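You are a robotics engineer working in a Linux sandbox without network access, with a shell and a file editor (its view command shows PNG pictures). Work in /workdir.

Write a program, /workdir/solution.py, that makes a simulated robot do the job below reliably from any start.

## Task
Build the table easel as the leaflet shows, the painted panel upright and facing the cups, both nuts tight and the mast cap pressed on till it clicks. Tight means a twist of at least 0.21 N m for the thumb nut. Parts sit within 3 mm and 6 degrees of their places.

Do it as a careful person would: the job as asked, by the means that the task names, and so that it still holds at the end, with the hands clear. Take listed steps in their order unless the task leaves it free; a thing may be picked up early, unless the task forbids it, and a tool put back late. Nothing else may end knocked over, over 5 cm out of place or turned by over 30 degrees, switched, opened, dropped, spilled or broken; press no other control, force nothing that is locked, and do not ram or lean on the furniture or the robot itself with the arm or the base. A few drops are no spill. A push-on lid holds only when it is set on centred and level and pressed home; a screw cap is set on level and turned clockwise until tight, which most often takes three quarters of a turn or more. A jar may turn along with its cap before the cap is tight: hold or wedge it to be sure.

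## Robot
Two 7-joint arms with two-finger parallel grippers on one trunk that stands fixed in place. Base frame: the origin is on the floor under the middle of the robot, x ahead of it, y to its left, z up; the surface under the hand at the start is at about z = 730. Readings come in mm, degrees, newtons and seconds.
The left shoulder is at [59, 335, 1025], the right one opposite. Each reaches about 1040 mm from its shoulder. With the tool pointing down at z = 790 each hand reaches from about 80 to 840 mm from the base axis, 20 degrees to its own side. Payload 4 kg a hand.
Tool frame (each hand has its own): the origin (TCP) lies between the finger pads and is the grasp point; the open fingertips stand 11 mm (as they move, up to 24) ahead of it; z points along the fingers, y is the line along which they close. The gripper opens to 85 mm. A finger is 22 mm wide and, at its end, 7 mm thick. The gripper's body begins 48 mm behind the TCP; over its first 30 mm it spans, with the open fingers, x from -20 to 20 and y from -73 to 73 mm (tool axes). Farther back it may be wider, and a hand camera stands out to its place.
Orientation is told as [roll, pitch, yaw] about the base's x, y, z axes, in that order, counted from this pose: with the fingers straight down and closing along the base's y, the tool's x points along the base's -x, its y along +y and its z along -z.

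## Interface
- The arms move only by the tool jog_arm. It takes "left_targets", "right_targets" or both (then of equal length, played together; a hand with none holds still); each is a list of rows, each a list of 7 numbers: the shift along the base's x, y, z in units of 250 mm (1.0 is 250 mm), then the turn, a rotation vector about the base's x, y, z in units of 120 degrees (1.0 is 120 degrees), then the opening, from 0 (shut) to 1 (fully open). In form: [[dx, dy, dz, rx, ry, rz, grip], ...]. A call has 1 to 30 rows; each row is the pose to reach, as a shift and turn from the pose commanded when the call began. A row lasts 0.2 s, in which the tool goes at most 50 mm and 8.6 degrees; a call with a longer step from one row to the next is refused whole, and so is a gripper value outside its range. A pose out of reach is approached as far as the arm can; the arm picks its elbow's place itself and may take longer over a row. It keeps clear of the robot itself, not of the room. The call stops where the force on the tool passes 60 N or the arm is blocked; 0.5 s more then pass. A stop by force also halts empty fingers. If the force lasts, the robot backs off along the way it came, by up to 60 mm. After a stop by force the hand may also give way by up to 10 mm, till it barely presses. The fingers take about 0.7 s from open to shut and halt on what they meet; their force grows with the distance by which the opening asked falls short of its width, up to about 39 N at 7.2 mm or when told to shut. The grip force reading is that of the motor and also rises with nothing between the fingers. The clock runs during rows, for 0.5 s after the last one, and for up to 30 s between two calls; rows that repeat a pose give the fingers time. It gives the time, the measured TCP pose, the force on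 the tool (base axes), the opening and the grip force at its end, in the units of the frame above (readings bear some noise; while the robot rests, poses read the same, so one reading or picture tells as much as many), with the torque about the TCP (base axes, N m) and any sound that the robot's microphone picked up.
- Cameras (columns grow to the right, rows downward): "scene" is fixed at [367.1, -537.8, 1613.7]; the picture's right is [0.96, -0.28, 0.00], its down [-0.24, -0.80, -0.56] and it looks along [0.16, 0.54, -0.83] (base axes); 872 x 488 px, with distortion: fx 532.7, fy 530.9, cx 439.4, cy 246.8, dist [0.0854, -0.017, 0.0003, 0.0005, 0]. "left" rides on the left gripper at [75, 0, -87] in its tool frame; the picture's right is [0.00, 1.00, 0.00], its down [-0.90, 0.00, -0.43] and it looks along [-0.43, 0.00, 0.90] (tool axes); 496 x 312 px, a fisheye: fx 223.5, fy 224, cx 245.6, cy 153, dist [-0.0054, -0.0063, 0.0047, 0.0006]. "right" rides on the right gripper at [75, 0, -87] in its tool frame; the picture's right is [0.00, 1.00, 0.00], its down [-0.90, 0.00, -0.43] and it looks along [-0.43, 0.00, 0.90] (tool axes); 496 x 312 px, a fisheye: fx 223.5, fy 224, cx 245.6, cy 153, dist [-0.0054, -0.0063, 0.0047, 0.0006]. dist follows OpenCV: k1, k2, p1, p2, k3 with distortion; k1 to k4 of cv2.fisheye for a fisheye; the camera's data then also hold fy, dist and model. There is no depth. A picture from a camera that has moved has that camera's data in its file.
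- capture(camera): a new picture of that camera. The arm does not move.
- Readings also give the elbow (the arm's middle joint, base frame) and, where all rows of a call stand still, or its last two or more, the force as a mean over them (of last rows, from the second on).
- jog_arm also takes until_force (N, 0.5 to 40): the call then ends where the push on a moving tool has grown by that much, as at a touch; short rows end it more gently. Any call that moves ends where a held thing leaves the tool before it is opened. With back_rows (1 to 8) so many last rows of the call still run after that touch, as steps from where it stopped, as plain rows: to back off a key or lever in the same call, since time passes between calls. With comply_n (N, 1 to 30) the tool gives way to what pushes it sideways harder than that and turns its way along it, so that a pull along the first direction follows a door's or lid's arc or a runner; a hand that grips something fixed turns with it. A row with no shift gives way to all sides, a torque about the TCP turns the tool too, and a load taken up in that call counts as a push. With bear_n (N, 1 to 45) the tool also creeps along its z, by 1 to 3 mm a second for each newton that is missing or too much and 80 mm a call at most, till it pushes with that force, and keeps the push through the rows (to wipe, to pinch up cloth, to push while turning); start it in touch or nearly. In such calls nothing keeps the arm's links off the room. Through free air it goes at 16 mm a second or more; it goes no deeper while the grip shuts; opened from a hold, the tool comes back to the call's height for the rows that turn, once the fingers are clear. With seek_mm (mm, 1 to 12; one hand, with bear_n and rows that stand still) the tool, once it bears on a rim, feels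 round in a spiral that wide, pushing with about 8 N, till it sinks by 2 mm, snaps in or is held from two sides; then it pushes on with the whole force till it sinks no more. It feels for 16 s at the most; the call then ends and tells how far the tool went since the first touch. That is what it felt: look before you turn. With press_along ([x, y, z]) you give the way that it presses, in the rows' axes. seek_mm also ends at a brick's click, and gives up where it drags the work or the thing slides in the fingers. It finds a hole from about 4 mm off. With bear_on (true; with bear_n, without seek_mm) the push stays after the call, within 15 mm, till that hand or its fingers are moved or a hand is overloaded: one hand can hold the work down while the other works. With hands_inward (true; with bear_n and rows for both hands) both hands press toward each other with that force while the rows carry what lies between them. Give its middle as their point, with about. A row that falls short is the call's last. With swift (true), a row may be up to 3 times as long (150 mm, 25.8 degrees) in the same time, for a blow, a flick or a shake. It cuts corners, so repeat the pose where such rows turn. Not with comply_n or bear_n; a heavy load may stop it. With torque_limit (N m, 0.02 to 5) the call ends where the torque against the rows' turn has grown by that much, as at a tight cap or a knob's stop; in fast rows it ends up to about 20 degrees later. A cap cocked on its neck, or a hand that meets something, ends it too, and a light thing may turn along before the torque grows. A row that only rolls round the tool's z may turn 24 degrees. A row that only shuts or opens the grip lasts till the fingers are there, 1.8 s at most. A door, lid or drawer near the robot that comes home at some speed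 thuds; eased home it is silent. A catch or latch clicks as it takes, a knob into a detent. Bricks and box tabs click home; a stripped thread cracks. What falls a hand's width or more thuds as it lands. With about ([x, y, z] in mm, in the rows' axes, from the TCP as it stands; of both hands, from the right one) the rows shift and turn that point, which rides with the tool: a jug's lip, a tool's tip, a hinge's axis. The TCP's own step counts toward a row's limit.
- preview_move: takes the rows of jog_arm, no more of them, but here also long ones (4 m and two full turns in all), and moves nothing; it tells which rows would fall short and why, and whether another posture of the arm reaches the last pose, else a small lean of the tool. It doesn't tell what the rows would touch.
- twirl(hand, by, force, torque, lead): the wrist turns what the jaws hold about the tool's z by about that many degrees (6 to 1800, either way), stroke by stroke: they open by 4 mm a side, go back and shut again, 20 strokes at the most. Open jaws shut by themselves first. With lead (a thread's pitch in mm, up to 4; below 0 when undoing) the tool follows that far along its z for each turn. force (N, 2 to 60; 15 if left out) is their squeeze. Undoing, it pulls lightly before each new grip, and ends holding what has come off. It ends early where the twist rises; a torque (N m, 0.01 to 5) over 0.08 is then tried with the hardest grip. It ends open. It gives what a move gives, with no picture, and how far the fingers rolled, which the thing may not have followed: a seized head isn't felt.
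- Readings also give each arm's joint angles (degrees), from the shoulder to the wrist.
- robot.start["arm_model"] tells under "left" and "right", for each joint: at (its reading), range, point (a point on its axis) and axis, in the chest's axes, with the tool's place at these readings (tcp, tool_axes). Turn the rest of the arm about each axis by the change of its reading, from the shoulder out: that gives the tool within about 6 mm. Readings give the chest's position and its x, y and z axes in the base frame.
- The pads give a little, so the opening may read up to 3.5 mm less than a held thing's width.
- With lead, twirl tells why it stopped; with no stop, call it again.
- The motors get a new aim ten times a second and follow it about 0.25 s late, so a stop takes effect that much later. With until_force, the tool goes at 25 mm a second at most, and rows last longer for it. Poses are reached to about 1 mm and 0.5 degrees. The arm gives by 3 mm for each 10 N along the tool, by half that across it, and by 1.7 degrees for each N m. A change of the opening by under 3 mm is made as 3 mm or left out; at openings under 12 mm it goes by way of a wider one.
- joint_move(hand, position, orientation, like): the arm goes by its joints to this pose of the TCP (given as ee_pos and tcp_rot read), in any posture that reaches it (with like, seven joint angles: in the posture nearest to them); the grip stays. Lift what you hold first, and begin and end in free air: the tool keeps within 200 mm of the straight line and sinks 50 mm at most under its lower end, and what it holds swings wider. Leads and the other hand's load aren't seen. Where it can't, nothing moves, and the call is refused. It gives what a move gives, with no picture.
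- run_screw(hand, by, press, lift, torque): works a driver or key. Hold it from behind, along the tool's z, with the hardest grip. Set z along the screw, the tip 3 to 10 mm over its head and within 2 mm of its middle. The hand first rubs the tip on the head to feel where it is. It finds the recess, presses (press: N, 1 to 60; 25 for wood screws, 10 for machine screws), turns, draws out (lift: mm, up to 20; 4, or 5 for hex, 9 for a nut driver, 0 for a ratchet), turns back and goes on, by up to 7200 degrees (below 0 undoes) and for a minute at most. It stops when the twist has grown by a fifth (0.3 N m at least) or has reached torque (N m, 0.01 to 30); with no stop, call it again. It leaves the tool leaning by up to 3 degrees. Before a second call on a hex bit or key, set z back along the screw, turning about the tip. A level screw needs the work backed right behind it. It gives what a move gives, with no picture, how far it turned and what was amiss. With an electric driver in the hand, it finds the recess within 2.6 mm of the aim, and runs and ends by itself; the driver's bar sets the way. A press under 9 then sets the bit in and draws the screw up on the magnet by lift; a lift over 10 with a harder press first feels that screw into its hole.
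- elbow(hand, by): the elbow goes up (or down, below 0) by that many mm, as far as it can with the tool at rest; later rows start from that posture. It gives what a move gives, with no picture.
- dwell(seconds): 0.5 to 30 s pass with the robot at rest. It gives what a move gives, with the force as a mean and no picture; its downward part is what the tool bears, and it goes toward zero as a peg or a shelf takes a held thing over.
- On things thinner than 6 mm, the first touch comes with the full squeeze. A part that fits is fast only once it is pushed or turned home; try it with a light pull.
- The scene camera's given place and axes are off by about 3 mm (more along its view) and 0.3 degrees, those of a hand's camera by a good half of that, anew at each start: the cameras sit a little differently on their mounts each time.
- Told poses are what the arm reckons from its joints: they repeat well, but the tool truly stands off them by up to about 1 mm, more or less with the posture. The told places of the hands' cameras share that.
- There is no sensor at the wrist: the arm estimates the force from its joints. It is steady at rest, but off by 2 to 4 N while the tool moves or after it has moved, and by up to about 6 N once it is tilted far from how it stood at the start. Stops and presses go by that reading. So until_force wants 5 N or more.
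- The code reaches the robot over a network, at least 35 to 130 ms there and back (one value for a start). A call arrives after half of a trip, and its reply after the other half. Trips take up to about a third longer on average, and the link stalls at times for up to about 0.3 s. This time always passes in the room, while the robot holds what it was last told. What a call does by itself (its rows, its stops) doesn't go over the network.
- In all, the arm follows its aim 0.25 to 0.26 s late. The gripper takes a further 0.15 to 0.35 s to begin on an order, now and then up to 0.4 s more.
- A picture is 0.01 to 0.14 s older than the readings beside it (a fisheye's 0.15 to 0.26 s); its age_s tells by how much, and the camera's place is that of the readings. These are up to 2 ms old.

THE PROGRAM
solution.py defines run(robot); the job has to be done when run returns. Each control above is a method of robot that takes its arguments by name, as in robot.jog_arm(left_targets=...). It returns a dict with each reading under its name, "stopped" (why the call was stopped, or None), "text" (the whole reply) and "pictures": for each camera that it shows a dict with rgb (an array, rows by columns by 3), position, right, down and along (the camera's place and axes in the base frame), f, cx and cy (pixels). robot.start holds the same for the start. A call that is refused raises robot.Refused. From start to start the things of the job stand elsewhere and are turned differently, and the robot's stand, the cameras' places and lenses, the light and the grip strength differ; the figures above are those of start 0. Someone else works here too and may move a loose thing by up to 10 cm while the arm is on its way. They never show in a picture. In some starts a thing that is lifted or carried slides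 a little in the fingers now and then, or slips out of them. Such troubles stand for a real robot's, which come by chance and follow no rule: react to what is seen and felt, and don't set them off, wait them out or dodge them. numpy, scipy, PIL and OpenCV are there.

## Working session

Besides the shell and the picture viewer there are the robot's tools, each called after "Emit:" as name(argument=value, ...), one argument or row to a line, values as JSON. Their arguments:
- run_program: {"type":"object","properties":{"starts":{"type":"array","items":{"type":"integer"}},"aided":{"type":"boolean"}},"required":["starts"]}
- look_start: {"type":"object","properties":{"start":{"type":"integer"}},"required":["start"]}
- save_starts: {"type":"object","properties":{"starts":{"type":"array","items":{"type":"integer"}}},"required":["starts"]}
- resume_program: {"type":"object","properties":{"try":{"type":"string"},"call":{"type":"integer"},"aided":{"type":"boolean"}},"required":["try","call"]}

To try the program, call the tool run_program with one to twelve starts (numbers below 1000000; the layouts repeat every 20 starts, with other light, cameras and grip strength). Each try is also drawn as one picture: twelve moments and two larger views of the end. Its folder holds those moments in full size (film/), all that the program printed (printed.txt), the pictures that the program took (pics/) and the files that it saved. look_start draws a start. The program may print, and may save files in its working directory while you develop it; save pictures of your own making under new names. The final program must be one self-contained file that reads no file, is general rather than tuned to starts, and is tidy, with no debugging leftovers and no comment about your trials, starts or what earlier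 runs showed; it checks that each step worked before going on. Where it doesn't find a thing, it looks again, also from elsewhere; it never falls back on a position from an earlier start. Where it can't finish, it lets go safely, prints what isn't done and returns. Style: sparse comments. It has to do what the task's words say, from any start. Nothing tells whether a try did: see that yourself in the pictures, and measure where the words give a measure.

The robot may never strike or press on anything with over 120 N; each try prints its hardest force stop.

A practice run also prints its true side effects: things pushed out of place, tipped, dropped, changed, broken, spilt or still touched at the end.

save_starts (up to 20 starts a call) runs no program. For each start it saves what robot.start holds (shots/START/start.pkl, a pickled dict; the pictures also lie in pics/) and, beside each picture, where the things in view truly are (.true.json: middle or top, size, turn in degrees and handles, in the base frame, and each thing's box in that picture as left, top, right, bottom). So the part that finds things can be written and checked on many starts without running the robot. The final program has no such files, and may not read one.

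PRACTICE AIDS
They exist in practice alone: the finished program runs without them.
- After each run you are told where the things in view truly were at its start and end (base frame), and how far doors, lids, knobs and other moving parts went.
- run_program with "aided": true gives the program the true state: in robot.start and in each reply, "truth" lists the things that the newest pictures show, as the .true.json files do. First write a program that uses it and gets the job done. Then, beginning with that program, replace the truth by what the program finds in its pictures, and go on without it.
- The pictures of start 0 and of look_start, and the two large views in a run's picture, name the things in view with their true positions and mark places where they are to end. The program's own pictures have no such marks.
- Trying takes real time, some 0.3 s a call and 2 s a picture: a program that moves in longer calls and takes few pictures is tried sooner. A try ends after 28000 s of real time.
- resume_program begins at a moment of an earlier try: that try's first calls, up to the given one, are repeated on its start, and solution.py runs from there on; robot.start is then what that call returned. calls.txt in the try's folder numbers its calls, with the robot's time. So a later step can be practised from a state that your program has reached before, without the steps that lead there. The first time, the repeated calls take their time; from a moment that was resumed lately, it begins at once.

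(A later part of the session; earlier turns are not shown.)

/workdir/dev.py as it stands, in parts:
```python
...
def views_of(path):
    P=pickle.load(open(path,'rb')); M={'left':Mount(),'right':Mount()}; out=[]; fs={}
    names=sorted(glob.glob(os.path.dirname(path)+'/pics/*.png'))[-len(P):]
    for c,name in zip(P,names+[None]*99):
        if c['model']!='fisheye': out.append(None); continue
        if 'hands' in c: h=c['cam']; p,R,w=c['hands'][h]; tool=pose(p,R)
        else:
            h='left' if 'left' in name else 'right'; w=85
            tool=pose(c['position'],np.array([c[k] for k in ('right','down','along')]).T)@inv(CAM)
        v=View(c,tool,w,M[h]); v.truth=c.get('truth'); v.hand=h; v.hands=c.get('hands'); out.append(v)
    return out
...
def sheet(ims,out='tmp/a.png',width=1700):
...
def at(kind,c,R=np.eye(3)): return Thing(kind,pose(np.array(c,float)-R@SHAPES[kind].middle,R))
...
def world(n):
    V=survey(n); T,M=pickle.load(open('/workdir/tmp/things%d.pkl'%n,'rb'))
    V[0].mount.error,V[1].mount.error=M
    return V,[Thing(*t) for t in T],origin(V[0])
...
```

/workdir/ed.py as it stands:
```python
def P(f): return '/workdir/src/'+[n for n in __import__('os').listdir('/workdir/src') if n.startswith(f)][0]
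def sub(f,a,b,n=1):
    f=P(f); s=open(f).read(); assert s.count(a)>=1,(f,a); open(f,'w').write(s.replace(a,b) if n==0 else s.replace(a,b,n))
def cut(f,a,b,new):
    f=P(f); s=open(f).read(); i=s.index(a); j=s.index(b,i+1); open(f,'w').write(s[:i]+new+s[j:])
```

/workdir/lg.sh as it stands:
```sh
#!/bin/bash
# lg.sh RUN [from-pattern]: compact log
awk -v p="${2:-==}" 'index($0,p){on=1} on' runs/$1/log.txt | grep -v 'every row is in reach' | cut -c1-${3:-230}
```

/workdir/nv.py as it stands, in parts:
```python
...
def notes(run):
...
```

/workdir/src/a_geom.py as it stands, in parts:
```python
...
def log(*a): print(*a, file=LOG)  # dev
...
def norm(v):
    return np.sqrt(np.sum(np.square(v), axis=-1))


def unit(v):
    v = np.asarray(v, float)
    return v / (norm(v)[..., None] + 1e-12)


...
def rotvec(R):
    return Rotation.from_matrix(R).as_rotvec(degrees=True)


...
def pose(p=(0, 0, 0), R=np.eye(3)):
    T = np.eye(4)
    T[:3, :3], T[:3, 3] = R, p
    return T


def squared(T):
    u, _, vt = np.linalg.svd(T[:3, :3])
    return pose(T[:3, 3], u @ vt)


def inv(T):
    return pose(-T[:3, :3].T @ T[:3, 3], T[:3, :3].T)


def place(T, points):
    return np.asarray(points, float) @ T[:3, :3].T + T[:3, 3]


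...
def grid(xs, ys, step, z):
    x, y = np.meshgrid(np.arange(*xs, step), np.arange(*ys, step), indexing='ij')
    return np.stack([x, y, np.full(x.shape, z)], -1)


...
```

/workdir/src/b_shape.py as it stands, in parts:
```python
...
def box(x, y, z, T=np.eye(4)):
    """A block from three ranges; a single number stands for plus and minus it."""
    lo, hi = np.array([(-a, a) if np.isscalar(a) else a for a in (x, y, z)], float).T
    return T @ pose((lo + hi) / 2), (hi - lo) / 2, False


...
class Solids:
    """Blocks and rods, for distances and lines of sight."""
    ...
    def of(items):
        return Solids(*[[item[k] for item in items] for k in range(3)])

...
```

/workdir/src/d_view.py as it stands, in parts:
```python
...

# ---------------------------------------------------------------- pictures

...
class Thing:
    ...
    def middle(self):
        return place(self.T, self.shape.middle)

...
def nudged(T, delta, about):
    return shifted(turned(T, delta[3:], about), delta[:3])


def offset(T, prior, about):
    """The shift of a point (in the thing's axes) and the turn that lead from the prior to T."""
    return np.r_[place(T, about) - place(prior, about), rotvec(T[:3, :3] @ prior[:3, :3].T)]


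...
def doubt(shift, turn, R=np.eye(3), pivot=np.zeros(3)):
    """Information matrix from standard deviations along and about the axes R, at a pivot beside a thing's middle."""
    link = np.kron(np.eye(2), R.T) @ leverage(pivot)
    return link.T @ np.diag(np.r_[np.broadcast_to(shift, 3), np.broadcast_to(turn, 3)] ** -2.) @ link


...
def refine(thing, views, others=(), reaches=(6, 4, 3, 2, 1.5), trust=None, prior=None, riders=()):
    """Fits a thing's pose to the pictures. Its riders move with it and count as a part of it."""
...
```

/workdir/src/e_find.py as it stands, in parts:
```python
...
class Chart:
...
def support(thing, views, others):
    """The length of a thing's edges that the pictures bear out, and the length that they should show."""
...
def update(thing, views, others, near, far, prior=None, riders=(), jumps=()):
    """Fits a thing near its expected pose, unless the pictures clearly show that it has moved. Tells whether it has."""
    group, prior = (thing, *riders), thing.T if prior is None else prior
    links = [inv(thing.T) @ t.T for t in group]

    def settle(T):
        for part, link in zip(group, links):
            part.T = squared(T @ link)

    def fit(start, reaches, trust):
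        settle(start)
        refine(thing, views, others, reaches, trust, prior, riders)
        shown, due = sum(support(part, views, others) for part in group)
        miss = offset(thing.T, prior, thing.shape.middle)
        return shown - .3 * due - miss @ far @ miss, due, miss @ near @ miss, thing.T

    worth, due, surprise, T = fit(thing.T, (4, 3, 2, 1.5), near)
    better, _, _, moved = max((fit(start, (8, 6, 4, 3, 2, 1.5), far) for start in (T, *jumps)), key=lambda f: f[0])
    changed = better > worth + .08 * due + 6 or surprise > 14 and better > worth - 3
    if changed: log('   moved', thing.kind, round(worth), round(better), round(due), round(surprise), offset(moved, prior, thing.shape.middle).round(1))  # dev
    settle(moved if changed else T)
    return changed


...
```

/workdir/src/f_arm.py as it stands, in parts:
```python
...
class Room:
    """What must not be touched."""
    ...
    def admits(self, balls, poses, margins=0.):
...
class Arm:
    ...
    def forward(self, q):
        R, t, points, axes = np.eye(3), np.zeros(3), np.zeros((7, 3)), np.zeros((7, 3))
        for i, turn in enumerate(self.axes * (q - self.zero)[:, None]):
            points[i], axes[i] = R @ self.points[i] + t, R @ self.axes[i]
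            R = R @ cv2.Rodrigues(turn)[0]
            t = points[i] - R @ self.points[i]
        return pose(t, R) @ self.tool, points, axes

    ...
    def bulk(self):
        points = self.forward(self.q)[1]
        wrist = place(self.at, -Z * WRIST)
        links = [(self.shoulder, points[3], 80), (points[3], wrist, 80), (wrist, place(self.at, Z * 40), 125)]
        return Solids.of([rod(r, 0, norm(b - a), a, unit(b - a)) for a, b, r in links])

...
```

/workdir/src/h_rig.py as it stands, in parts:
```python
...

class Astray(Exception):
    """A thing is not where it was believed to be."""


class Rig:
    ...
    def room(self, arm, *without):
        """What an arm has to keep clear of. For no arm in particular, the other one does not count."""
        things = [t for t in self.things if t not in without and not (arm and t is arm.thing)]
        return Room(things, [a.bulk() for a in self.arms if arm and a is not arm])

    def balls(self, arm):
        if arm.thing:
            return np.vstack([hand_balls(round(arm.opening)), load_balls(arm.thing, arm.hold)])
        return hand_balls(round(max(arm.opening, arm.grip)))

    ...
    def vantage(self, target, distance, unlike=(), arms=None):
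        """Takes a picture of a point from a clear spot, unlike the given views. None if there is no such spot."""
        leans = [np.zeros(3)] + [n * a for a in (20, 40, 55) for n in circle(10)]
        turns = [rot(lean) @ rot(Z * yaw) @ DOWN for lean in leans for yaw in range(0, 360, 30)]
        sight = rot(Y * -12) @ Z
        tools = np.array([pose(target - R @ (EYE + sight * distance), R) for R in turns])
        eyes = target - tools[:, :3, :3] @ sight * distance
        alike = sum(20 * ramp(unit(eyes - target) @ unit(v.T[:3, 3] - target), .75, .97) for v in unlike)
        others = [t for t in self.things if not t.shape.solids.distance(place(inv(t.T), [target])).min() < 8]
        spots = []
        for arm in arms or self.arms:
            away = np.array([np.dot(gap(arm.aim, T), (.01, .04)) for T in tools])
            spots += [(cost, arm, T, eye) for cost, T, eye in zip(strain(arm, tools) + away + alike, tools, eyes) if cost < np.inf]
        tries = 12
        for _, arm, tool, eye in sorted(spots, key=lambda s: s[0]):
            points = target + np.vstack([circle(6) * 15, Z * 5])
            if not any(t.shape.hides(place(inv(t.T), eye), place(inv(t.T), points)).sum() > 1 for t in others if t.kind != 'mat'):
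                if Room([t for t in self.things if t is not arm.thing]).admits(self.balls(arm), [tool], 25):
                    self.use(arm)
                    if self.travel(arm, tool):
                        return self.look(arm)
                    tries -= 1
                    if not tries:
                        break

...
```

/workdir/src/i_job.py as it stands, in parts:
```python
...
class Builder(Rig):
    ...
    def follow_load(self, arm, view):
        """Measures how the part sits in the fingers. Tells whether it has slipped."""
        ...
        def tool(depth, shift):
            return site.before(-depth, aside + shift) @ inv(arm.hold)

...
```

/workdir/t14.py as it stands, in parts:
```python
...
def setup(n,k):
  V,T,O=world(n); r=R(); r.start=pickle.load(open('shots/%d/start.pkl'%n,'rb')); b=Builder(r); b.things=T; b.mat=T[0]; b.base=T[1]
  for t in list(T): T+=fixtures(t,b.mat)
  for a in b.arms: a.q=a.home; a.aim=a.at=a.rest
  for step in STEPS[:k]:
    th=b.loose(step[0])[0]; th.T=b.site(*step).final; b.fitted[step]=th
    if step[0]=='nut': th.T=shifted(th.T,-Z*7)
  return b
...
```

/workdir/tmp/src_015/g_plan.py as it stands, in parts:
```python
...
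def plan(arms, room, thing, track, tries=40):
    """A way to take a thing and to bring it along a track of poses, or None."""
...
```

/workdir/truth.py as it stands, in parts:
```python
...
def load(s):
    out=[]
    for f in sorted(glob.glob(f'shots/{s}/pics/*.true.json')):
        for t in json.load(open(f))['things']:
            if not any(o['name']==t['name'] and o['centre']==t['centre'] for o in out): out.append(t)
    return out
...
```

View /workdir/tmp/a.png

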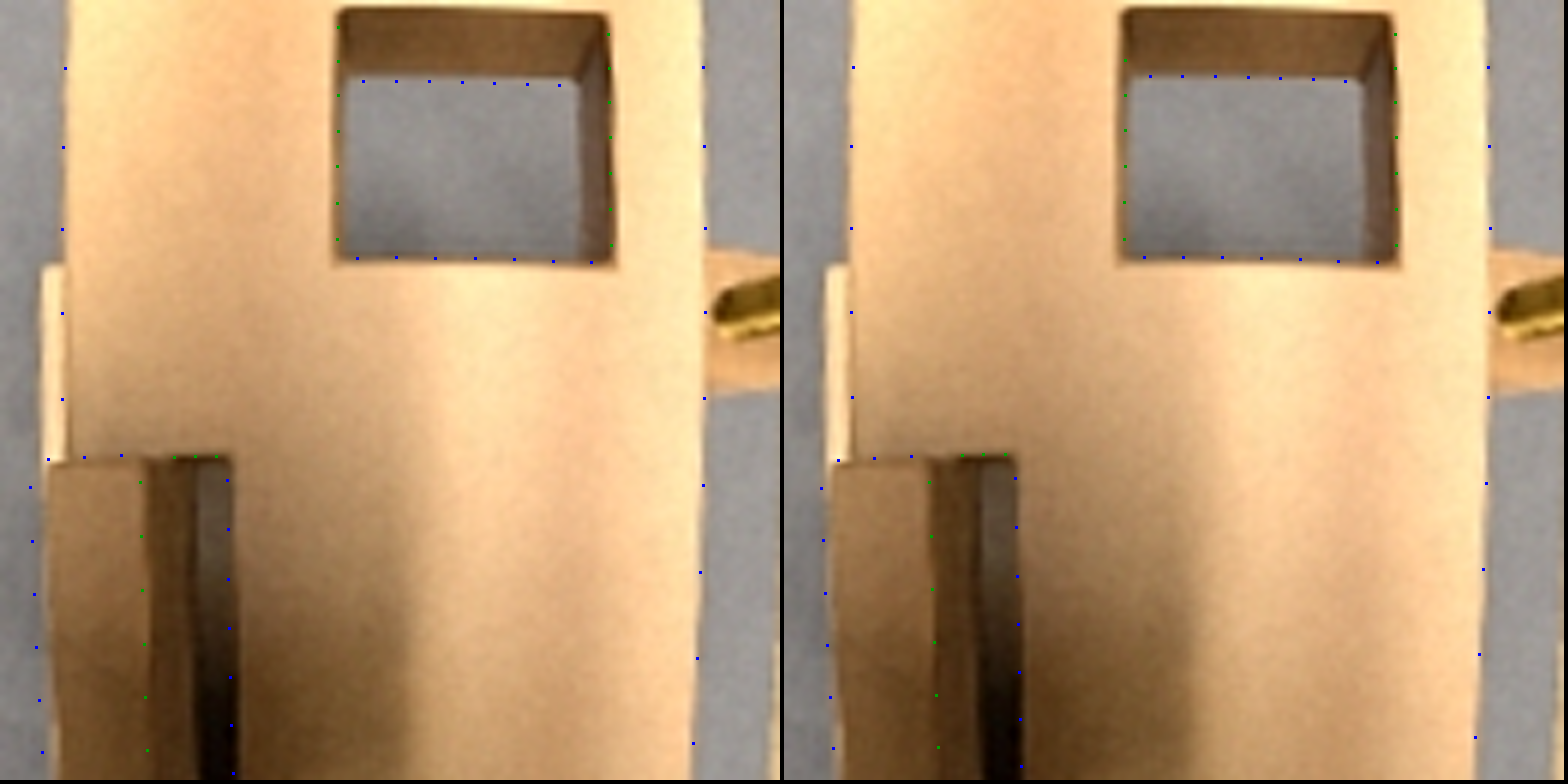

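```bash
cd /workdir && ls runs/016_start5/film | head -20; tail -5 runs/016_start5/log.txt | cut -c1-300
```

```text
00_0s.png
01_5s.png
02_10s.png
03_29s.png
04_36s.png
05_43s.png
06_48s.png
07_55s.png
08_61s.png
09_67s.png
10_72s.png
11_77s.png
74 inspect #[18] upright m0.78 e[-1.  -0.3 -0.1] t90/90
plan ('upright', 1) left w20 [ 0.  0. 80.] c6.4 (z[ 0.  -0.8 -0.6] x[ 0.  -0.6  0.8] s489) (z[ 0.6  0.  -0.8] x[-0.8 -0.  -0.6] s364) (34, 34)
   STOP stopped in row 8 (left hand): the arm was blocked (upper arm on something outside); the commanded pose is now the measured one []
   travel left 7 3.0s [-66.  79. -66.  92.  19.  59.  98.] [-62.  68. -61.  97.  16.  54.  96.] every row is in reach
FAILED the left arm was held up
```

View /workdir/runs/016_start5/film.png

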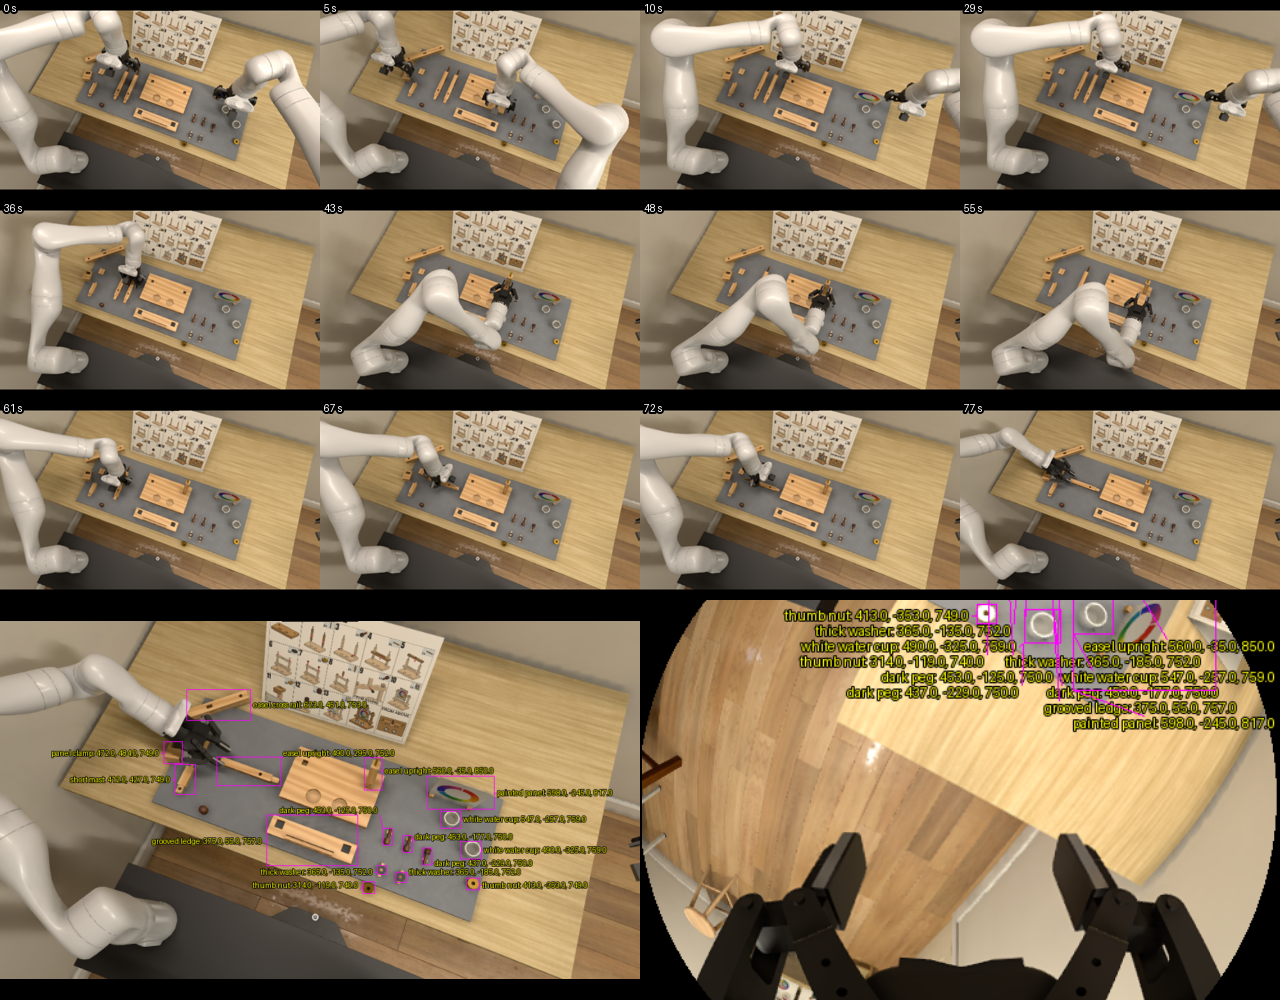

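```bash
cd /workdir && cat > t22.py <<'E'
from dev import *
st=pickle.load(open('shots/5/start.pkl','rb')); a=Arm(st,'left')
T,p,_=a.forward(np.radians([-62,68,-61,97,16,54,96.])); print(p,T[:3,3])
ims=[]
for n in range(20):
    st=pickle.load(open('shots/%d/start.pkl'%n,'rb')); im=cv2.resize(st['pictures']['scene']['rgb'],None,fx=.48,fy=.48,interpolation=cv2.INTER_AREA).copy()
    cv2.putText(im,str(n),(3,20),0,.7,(255,0,0),2); ims.append(im)
sheet(ims)
E
python t22.py
```

```text
[[  59.77  330.02  896.4 ]
 [  55.03  332.55 1024.8 ]
 [ 140.88  507.81 1103.6 ]
 [ 234.17  676.82 1187.58]
 [ 402.33  600.96 1090.27]
 [ 486.86  563.99 1038.28]
 [ 485.4   447.06  918.36]] [484.12 347.95 816.67]
```

View /workdir/tmp/a.png

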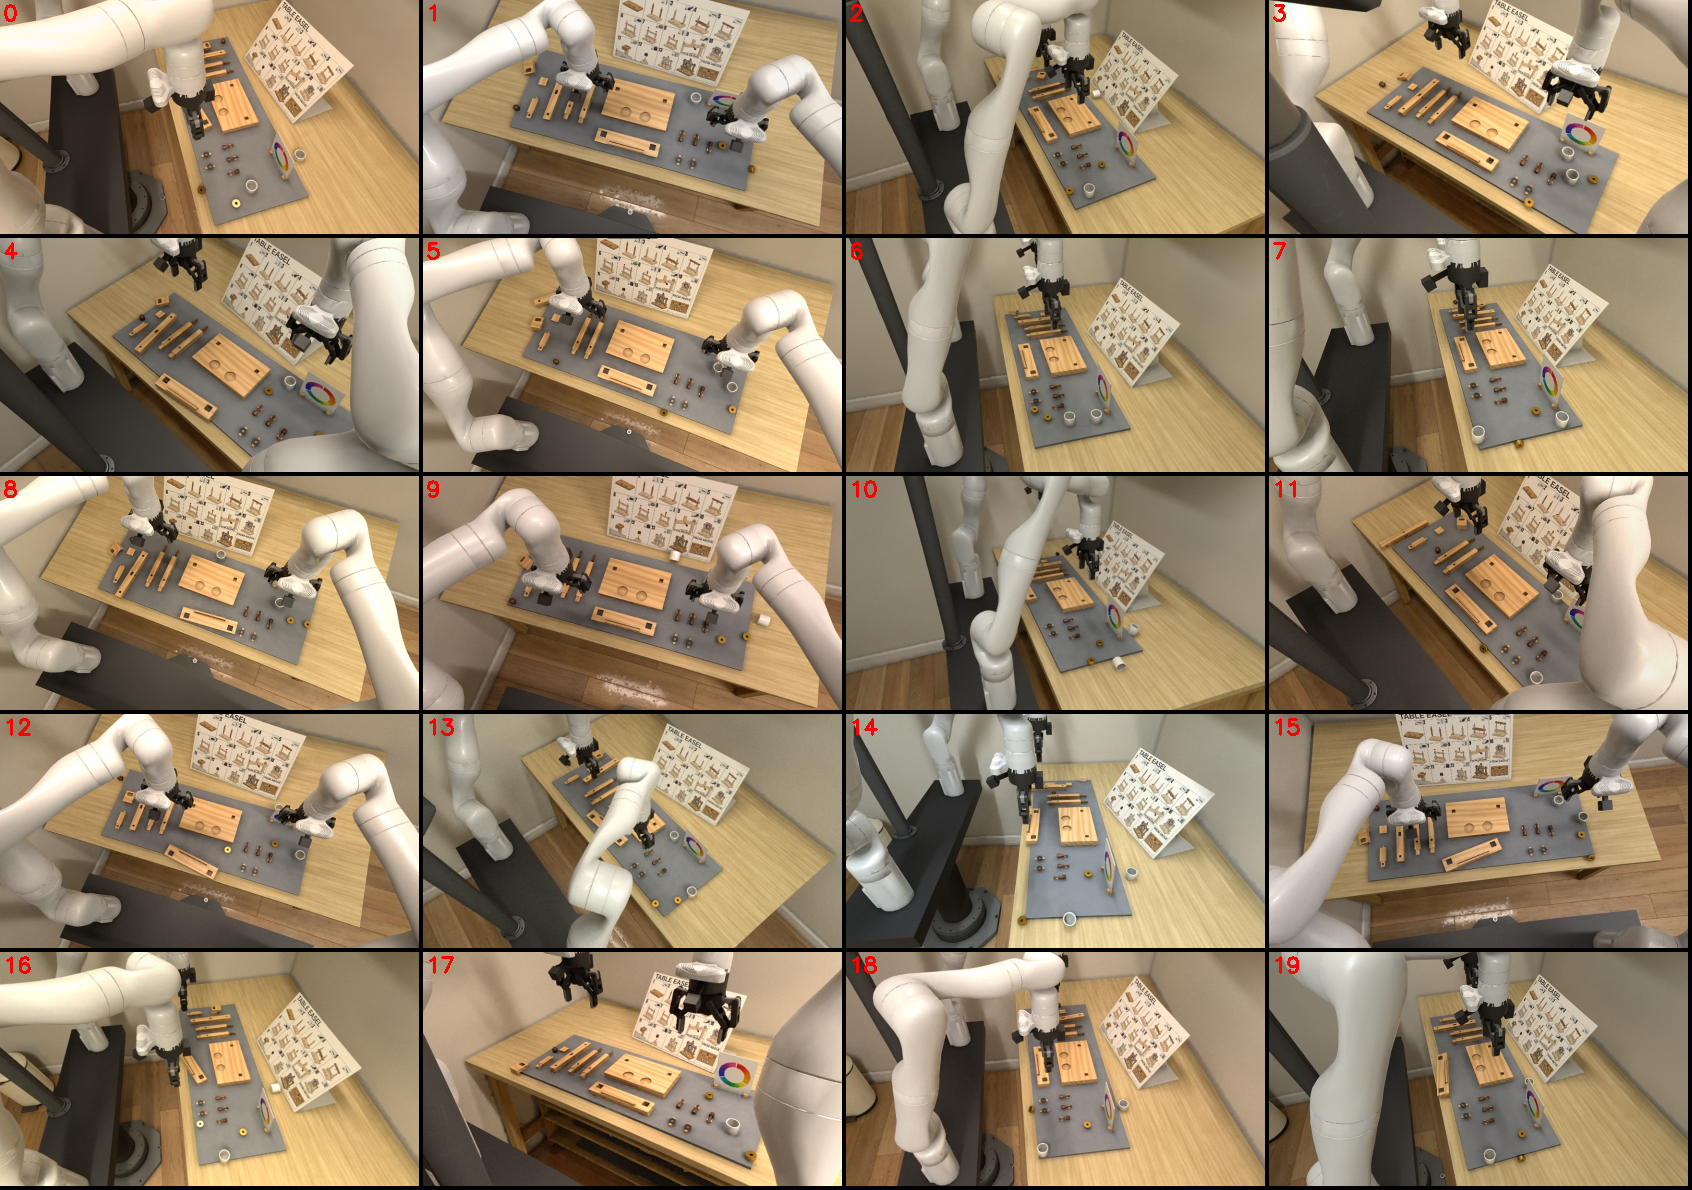

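```bash
cd /workdir && cat > t22.py <<'E'
from dev import *
ims=[]
for n,O in ((1,(0,0)),(16,(100,50)),(4,(-100,-100)),(2,(0,100))):
    c=pickle.load(open('shots/%d/start.pkl'%n,'rb'))['pictures']['scene']
    R=np.array([c[k] for k in ('right','down','along')]); K=np.array([[c['f'],0,c['cx']],[0,c['fy'],c['cy']],[0,0,1]])
    for z in (0,730):
        P=grid((-200,1400),(500,900),2,z)+[O[0],O[1],0]
        p=(P-c['position'])@R.T
        uv=cv2.projectPoints(p.reshape(-1,3),np.zeros(3),np.zeros(3),K,np.array(c['dist']))[0].reshape(*P.shape[:2],2).astype(np.float32)
        im=cv2.remap(np.ascontiguousarray(c['rgb']),uv,None,1)[::-1,::-1].copy()
        for y in (600,700,800): im[::10,int((900-y)/2)]=(255,0,0); cv2.putText(im,str(y),(int((900-y)/2)-12,12),0,.4,(255,0,0),1)
        for x in range(0,1400,200): cv2.putText(im,str(x),(2,int((1400-x)/2)),0,.4,(0,0,255),1)
        ims.append(im)
sheet(ims)
print(world(1)[1][0].middle)
E
python t22.py
```

```text
[539.85  54.73 735.55]
```

View /workdir/tmp/a.png

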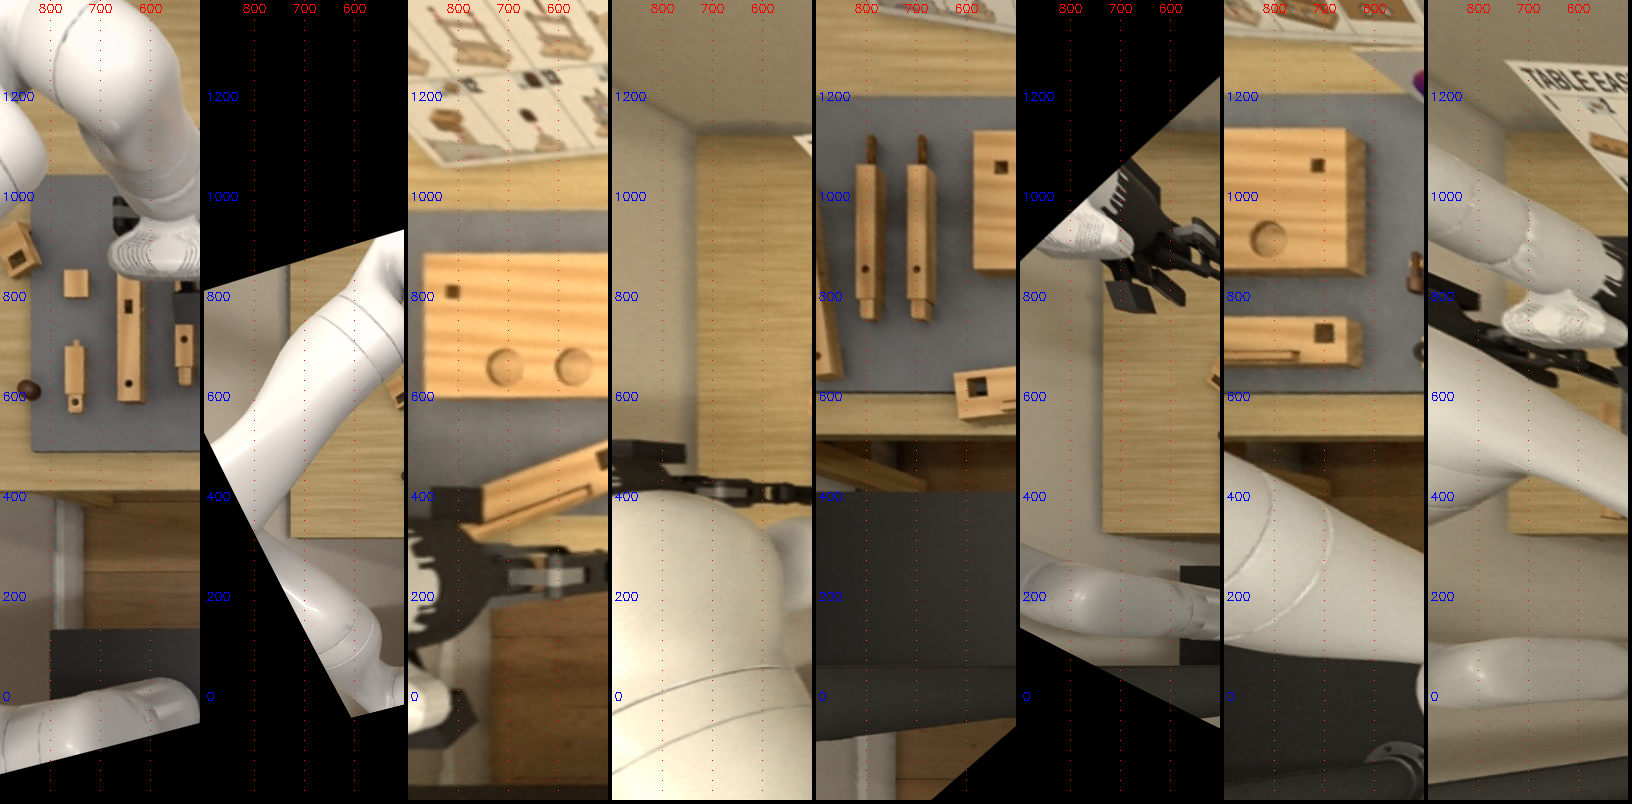

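```bash
cd /workdir && cat > t23.py <<'E'
from nv import *
E=np.array([[np.r_[m[:3,3],rotvec(m[:3,:3])] for m in pickle.load(open('tmp/things%d.pkl'%n,'rb'))[1]] for n in range(20)]).reshape(-1,6)
print(E.mean(0),E.std(0))
# loose fits of held parts vs truth
for run in ('015_start1','015_start7','016_start1','016_start4','016_start5','016_start7'):
    V=notes(run); out=[]
    for v in V:
        if v.tag in('sight','stage'):
            t=v.focus[0]; tr=[q for q in v.truth or [] if t.kind in q['name'] and norm(t.middle-q['centre'])<8]
            if not tr or abs(np.linalg.det(t.T[:3,:3])-1)>1e-4: continue
            f=Thing(t.kind,t.T); R=v.tool[:3,:3]
            refine(f,[v],[k for k in v.things if k is not t and np.abs(k.T).max()<2000],(4,3,2,1.5),doubt((5.,5.,5.),(.5,.5,.5),R))
            s=unit(f.middle-v.T[:3,3]); e=f.middle-tr[0]['centre']
            out.append((t.kind,e@s,norm(f.middle-v.T[:3,3]),v.mount.error[2,3]))
    for k in dict.fromkeys((o[0],round(o[3],1)) for o in out): 
        a=np.array([o[1:3] for o in out if (o[0],round(o[3],1))==k]); print(run,k,len(a),a.mean(0),a[:,0].std().round(1))
E
python t23.py
```

```text
[ 0.44 -0.26  0.51 -0.13  0.03 -0.03] [0.98 0.9  2.04 0.11 0.1  0.12]
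015_start1 ('peg', -0.3) 2 [  3.24 150.82] 0.9
015_start1 ('upright', -0.3) 2 [  4.17 178.21] 0.2
015_start1 ('ledge', 1.6) 22 [  1.86 122.8 ] 0.5
015_start7 ('upright', 0.8) 8 [  1.2  195.55] 0.7
015_start7 ('upright', -1.4) 8 [  0.52 216.5 ] 1.9
015_start7 ('rail', -1.4) 9 [  2.08 197.11] 2.0
016_start1 ('upright', -0.3) 4 [  2.64 180.62] 1.0
016_start1 ('ledge', 1.8) 8 [  2.37 127.3 ] 0.7
016_start4 ('upright', -1.1) 4 [  2.73 171.73] 0.6
016_start4 ('upright', 2.6) 2 [  0.19 273.46] 0.1
016_start5 ('upright', 2.3) 1 [  0.46 127.92] 0.0
016_start7 ('upright', 0.8) 2 [ -0.3  175.78] 3.1
016_start7 ('upright', -1.6) 4 [  1.16 227.25] 1.4
```

```bash
cd /workdir
python - <<'E'
from ed import *
cut('e',"    def fit(start, reaches, trust):","    worth, due, surprise","""    def fit(start, reaches, trust):
        # A thing that looks a little too small seems to lie farther off, which is no real shift.
        depth = np.r_[.02 * (place(prior, about) - views[-1].T[:3, 3]), 0, 0, 0]
        lenient = np.linalg.inv(np.linalg.inv(trust) + np.outer(depth, depth))
        settle(start)
        refine(thing, views, others, reaches, lenient, prior, riders)
        shown, due = sum(support(part, views, others) for part in group)
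        miss = np.linalg.solve(trust, lenient @ offset(thing.T, prior, about))
        return shown - .3 * due - miss @ far @ miss, due, miss @ near @ miss, nudged(prior, miss, place(prior, about))

""")
sub('e',"    links = [inv(thing.T) @ t.T for t in group]\n","    links, about = [inv(thing.T) @ t.T for t in group], thing.shape.middle\n")
sub('h',"""        return Room(things, [a.bulk() for a in self.arms if arm and a is not arm])""",
"""        wall = Solids.of([box(1500, (WALL, WALL + 500), (0, 1500), pose(self.mat.middle))])
        return Room(things, [wall] + [a.bulk() for a in self.arms if arm and a is not arm])""")
sub('h',"class Astray(Exception):","""# The table stands in a corner: the arms keep within this distance to the left of the mat's middle.
WALL = 662.


class Astray(Exception):""")
sub('h',"if Room([t for t in self.things if t is not arm.thing]).admits(self.balls(arm), [tool], 25):","if self.room(None, arm.thing).admits(self.balls(arm), [tool], 25):")
E
cat > t24.py <<'E'
# replays the tracker on the noted 'sight' views
import dev
from nv import *
dev.log=lambda *a: print('      ',*a)
class R: pass
for run in sys.argv[1:]:
    V=notes(run); st=pickle.load(open('shots/0/start.pkl','rb')); r=R(); r.start=st; print(run)
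    for v in V:
        b=v.before
        if v.tag not in('sight','stage','angled') or not b: continue
        B=Builder(r); B.things=[Thing(k,squared(T)) for k,T in b['things']]; B.fitted={k:B.things[i] for k,i in b['fitted'].items()}; B.mat,B.base=B.things[:2]
        if max(np.abs(T[:3,:3].T@T[:3,:3]-np.eye(3)).max() for k,T in b['things'])>1e-3: continue
        a=B.arms[0]; a.at=v.tool; a.thing=t=B.things[b['held']]; a.seat=b['seat']; a.plan=R(); a.plan.grip=R(); a.plan.grip.width=b['width']
        old=v.focus[0].middle; t.T=a.at@a.seat; pr=t.middle
        B.follow_load(a,v)
        tr=min([q for q in v.truth if t.kind in q['name']],key=lambda q:norm(t.middle-q['centre']))['centre']
        print(v.number,v.tag,t.kind,'prior',(pr-tr).round(1),'old',(old-tr).round(1),'new',(t.middle-tr).round(1),'pivot %.1f'%offset(inv(a.at)@t.T,a.seat,np.zeros(3))[4])
E
python t24.py 016_start1 016_start7 | cut -c1-150
```

```text
016_start1
13 sight upright prior [-0.1 -0.   0.6] old [ -49.2   90.9 -136.3] new [-0.   0.1  0.1] pivot -0.1
14 sight upright prior [-0.1 -0.1  0. ] old [ -34.4   89.8 -124.2] new [ 0.   0.1 -0.2] pivot 0.3
17 sight upright prior [-0.4  0.4 -0.5] old [ -49.2  -88.7 -137. ] new [-0.3  0.5 -0.7] pivot -0.6
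18 sight upright prior [-0.3  0.3  0. ] old [ -35.3  -89.7 -124.3] new [-0.2  0.3 -0.2] pivot -0.2
21 sight peg prior [-0.1 -0.1 -0.8] old [53.9 -1.3 50. ] new [ 0.4 -0.  -0.2] pivot -0.0
22 sight peg prior [ 0.2  0.  -0.2] old [41.   0.8 50.7] new [ 0.6 -0.1  0.4] pivot 0.1
26 sight peg prior [0.8 0.  0.1] old [54.9 -0.7 49.7] new [ 0.9 -0.3  0.1] pivot 0.0
27 sight peg prior [0.6 0.  0.5] old [40.7  0.6 50.7] new [ 0.6 -0.   0.3] pivot 0.2
31 sight ledge prior [ 0.1 -0.7  0.2] old [ 0.7 -0.4 -2.2] new [ 0.3 -0.2 -0. ] pivot 0.5
32 sight ledge prior [ 0.5  0.1 -3. ] old [ 0.3  0.2 -3. ] new [ 0.3  0.1 -3. ] pivot -0.1
33 angled ledge prior [ 0.  -0.6 -3.1] old [ 0.1 -0.5 -3.4] new [ 0.  -0.2 -3.4] pivot -1.5
34 sight ledge prior [ 0.7 -0.7 -2.9] old [ 0.7 -0.5 -3.8] new [ 0.6 -0.6 -3.1] pivot -1.5
35 angled ledge prior [ 0.2 -0.4 -3.9] old [ 0.2 -0.7 -3.9] new [ 0.2 -0.7 -3.8] pivot -1.0
36 sight ledge prior [-0.  -0.6 -4.3] old [-0.  -0.5 -4. ] new [-0.1 -0.6 -4.4] pivot -2.0
016_start7
13 sight upright prior [ 0.6 -0.6 -0.2] old [ -47.6   90.4 -137.1] new [ 0.6 -0.5 -0.2] pivot -0.1
14 sight upright prior [ 0.5 -0.1  0.8] old [ -35.    89.3 -123.1] new [ 0.4 -0.2  0.8] pivot -0.2
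17 sight upright prior [1.  0.2 0.8] old [ -47.8  -89.9 -136.2] new [1.1 0.2 0.2] pivot -0.5
18 sight upright prior [ 0.  -0.1  0.4] old [ -34.8  -89.4 -124. ] new [ 0.1 -0.1  0.1] pivot -0.0
21 sight peg prior [0.7 1.5 0.6] old [55.6  1.4 51.2] new [0.7 1.3 0.5] pivot 0.2
22 sight peg prior [0.9 0.9 0.1] old [40.9  1.9 50.2] new [1.1 1.1 0.3] pivot 0.1
26 sight peg prior [ 1.3 -0.1  0.4] old [55.3 -1.1 49.6] new [1.3 0.  0.1] pivot 0.2
27 sight peg prior [ 1.4  0.3 -0.1] old [42.2  1.  49.5] new [ 1.5  0.4 -0.2] pivot 0.2
31 sight rail prior [-0.  -0.9  0.6] old [  -0.7  -56.4 -134. ] new [-0.2 -0.6  0.3] pivot -0.2
32 sight rail prior [-0.  -0.6  0.9] old [  -0.8  -90.6 -122.1] new [-0.3 -0.3  0.6] pivot 0.2
35 sight washer prior [ 0.6  0.9 -0.4] old [ -27.9  -16.9 -126.7] new [ 0.8  0.6 -0.5] pivot 0.3
36 sight washer prior [ 0.3  1.1 -0.5] old [  -0.1    2.8 -113.9] new [ 0.4  1.1 -0.5] pivot 0.2
```

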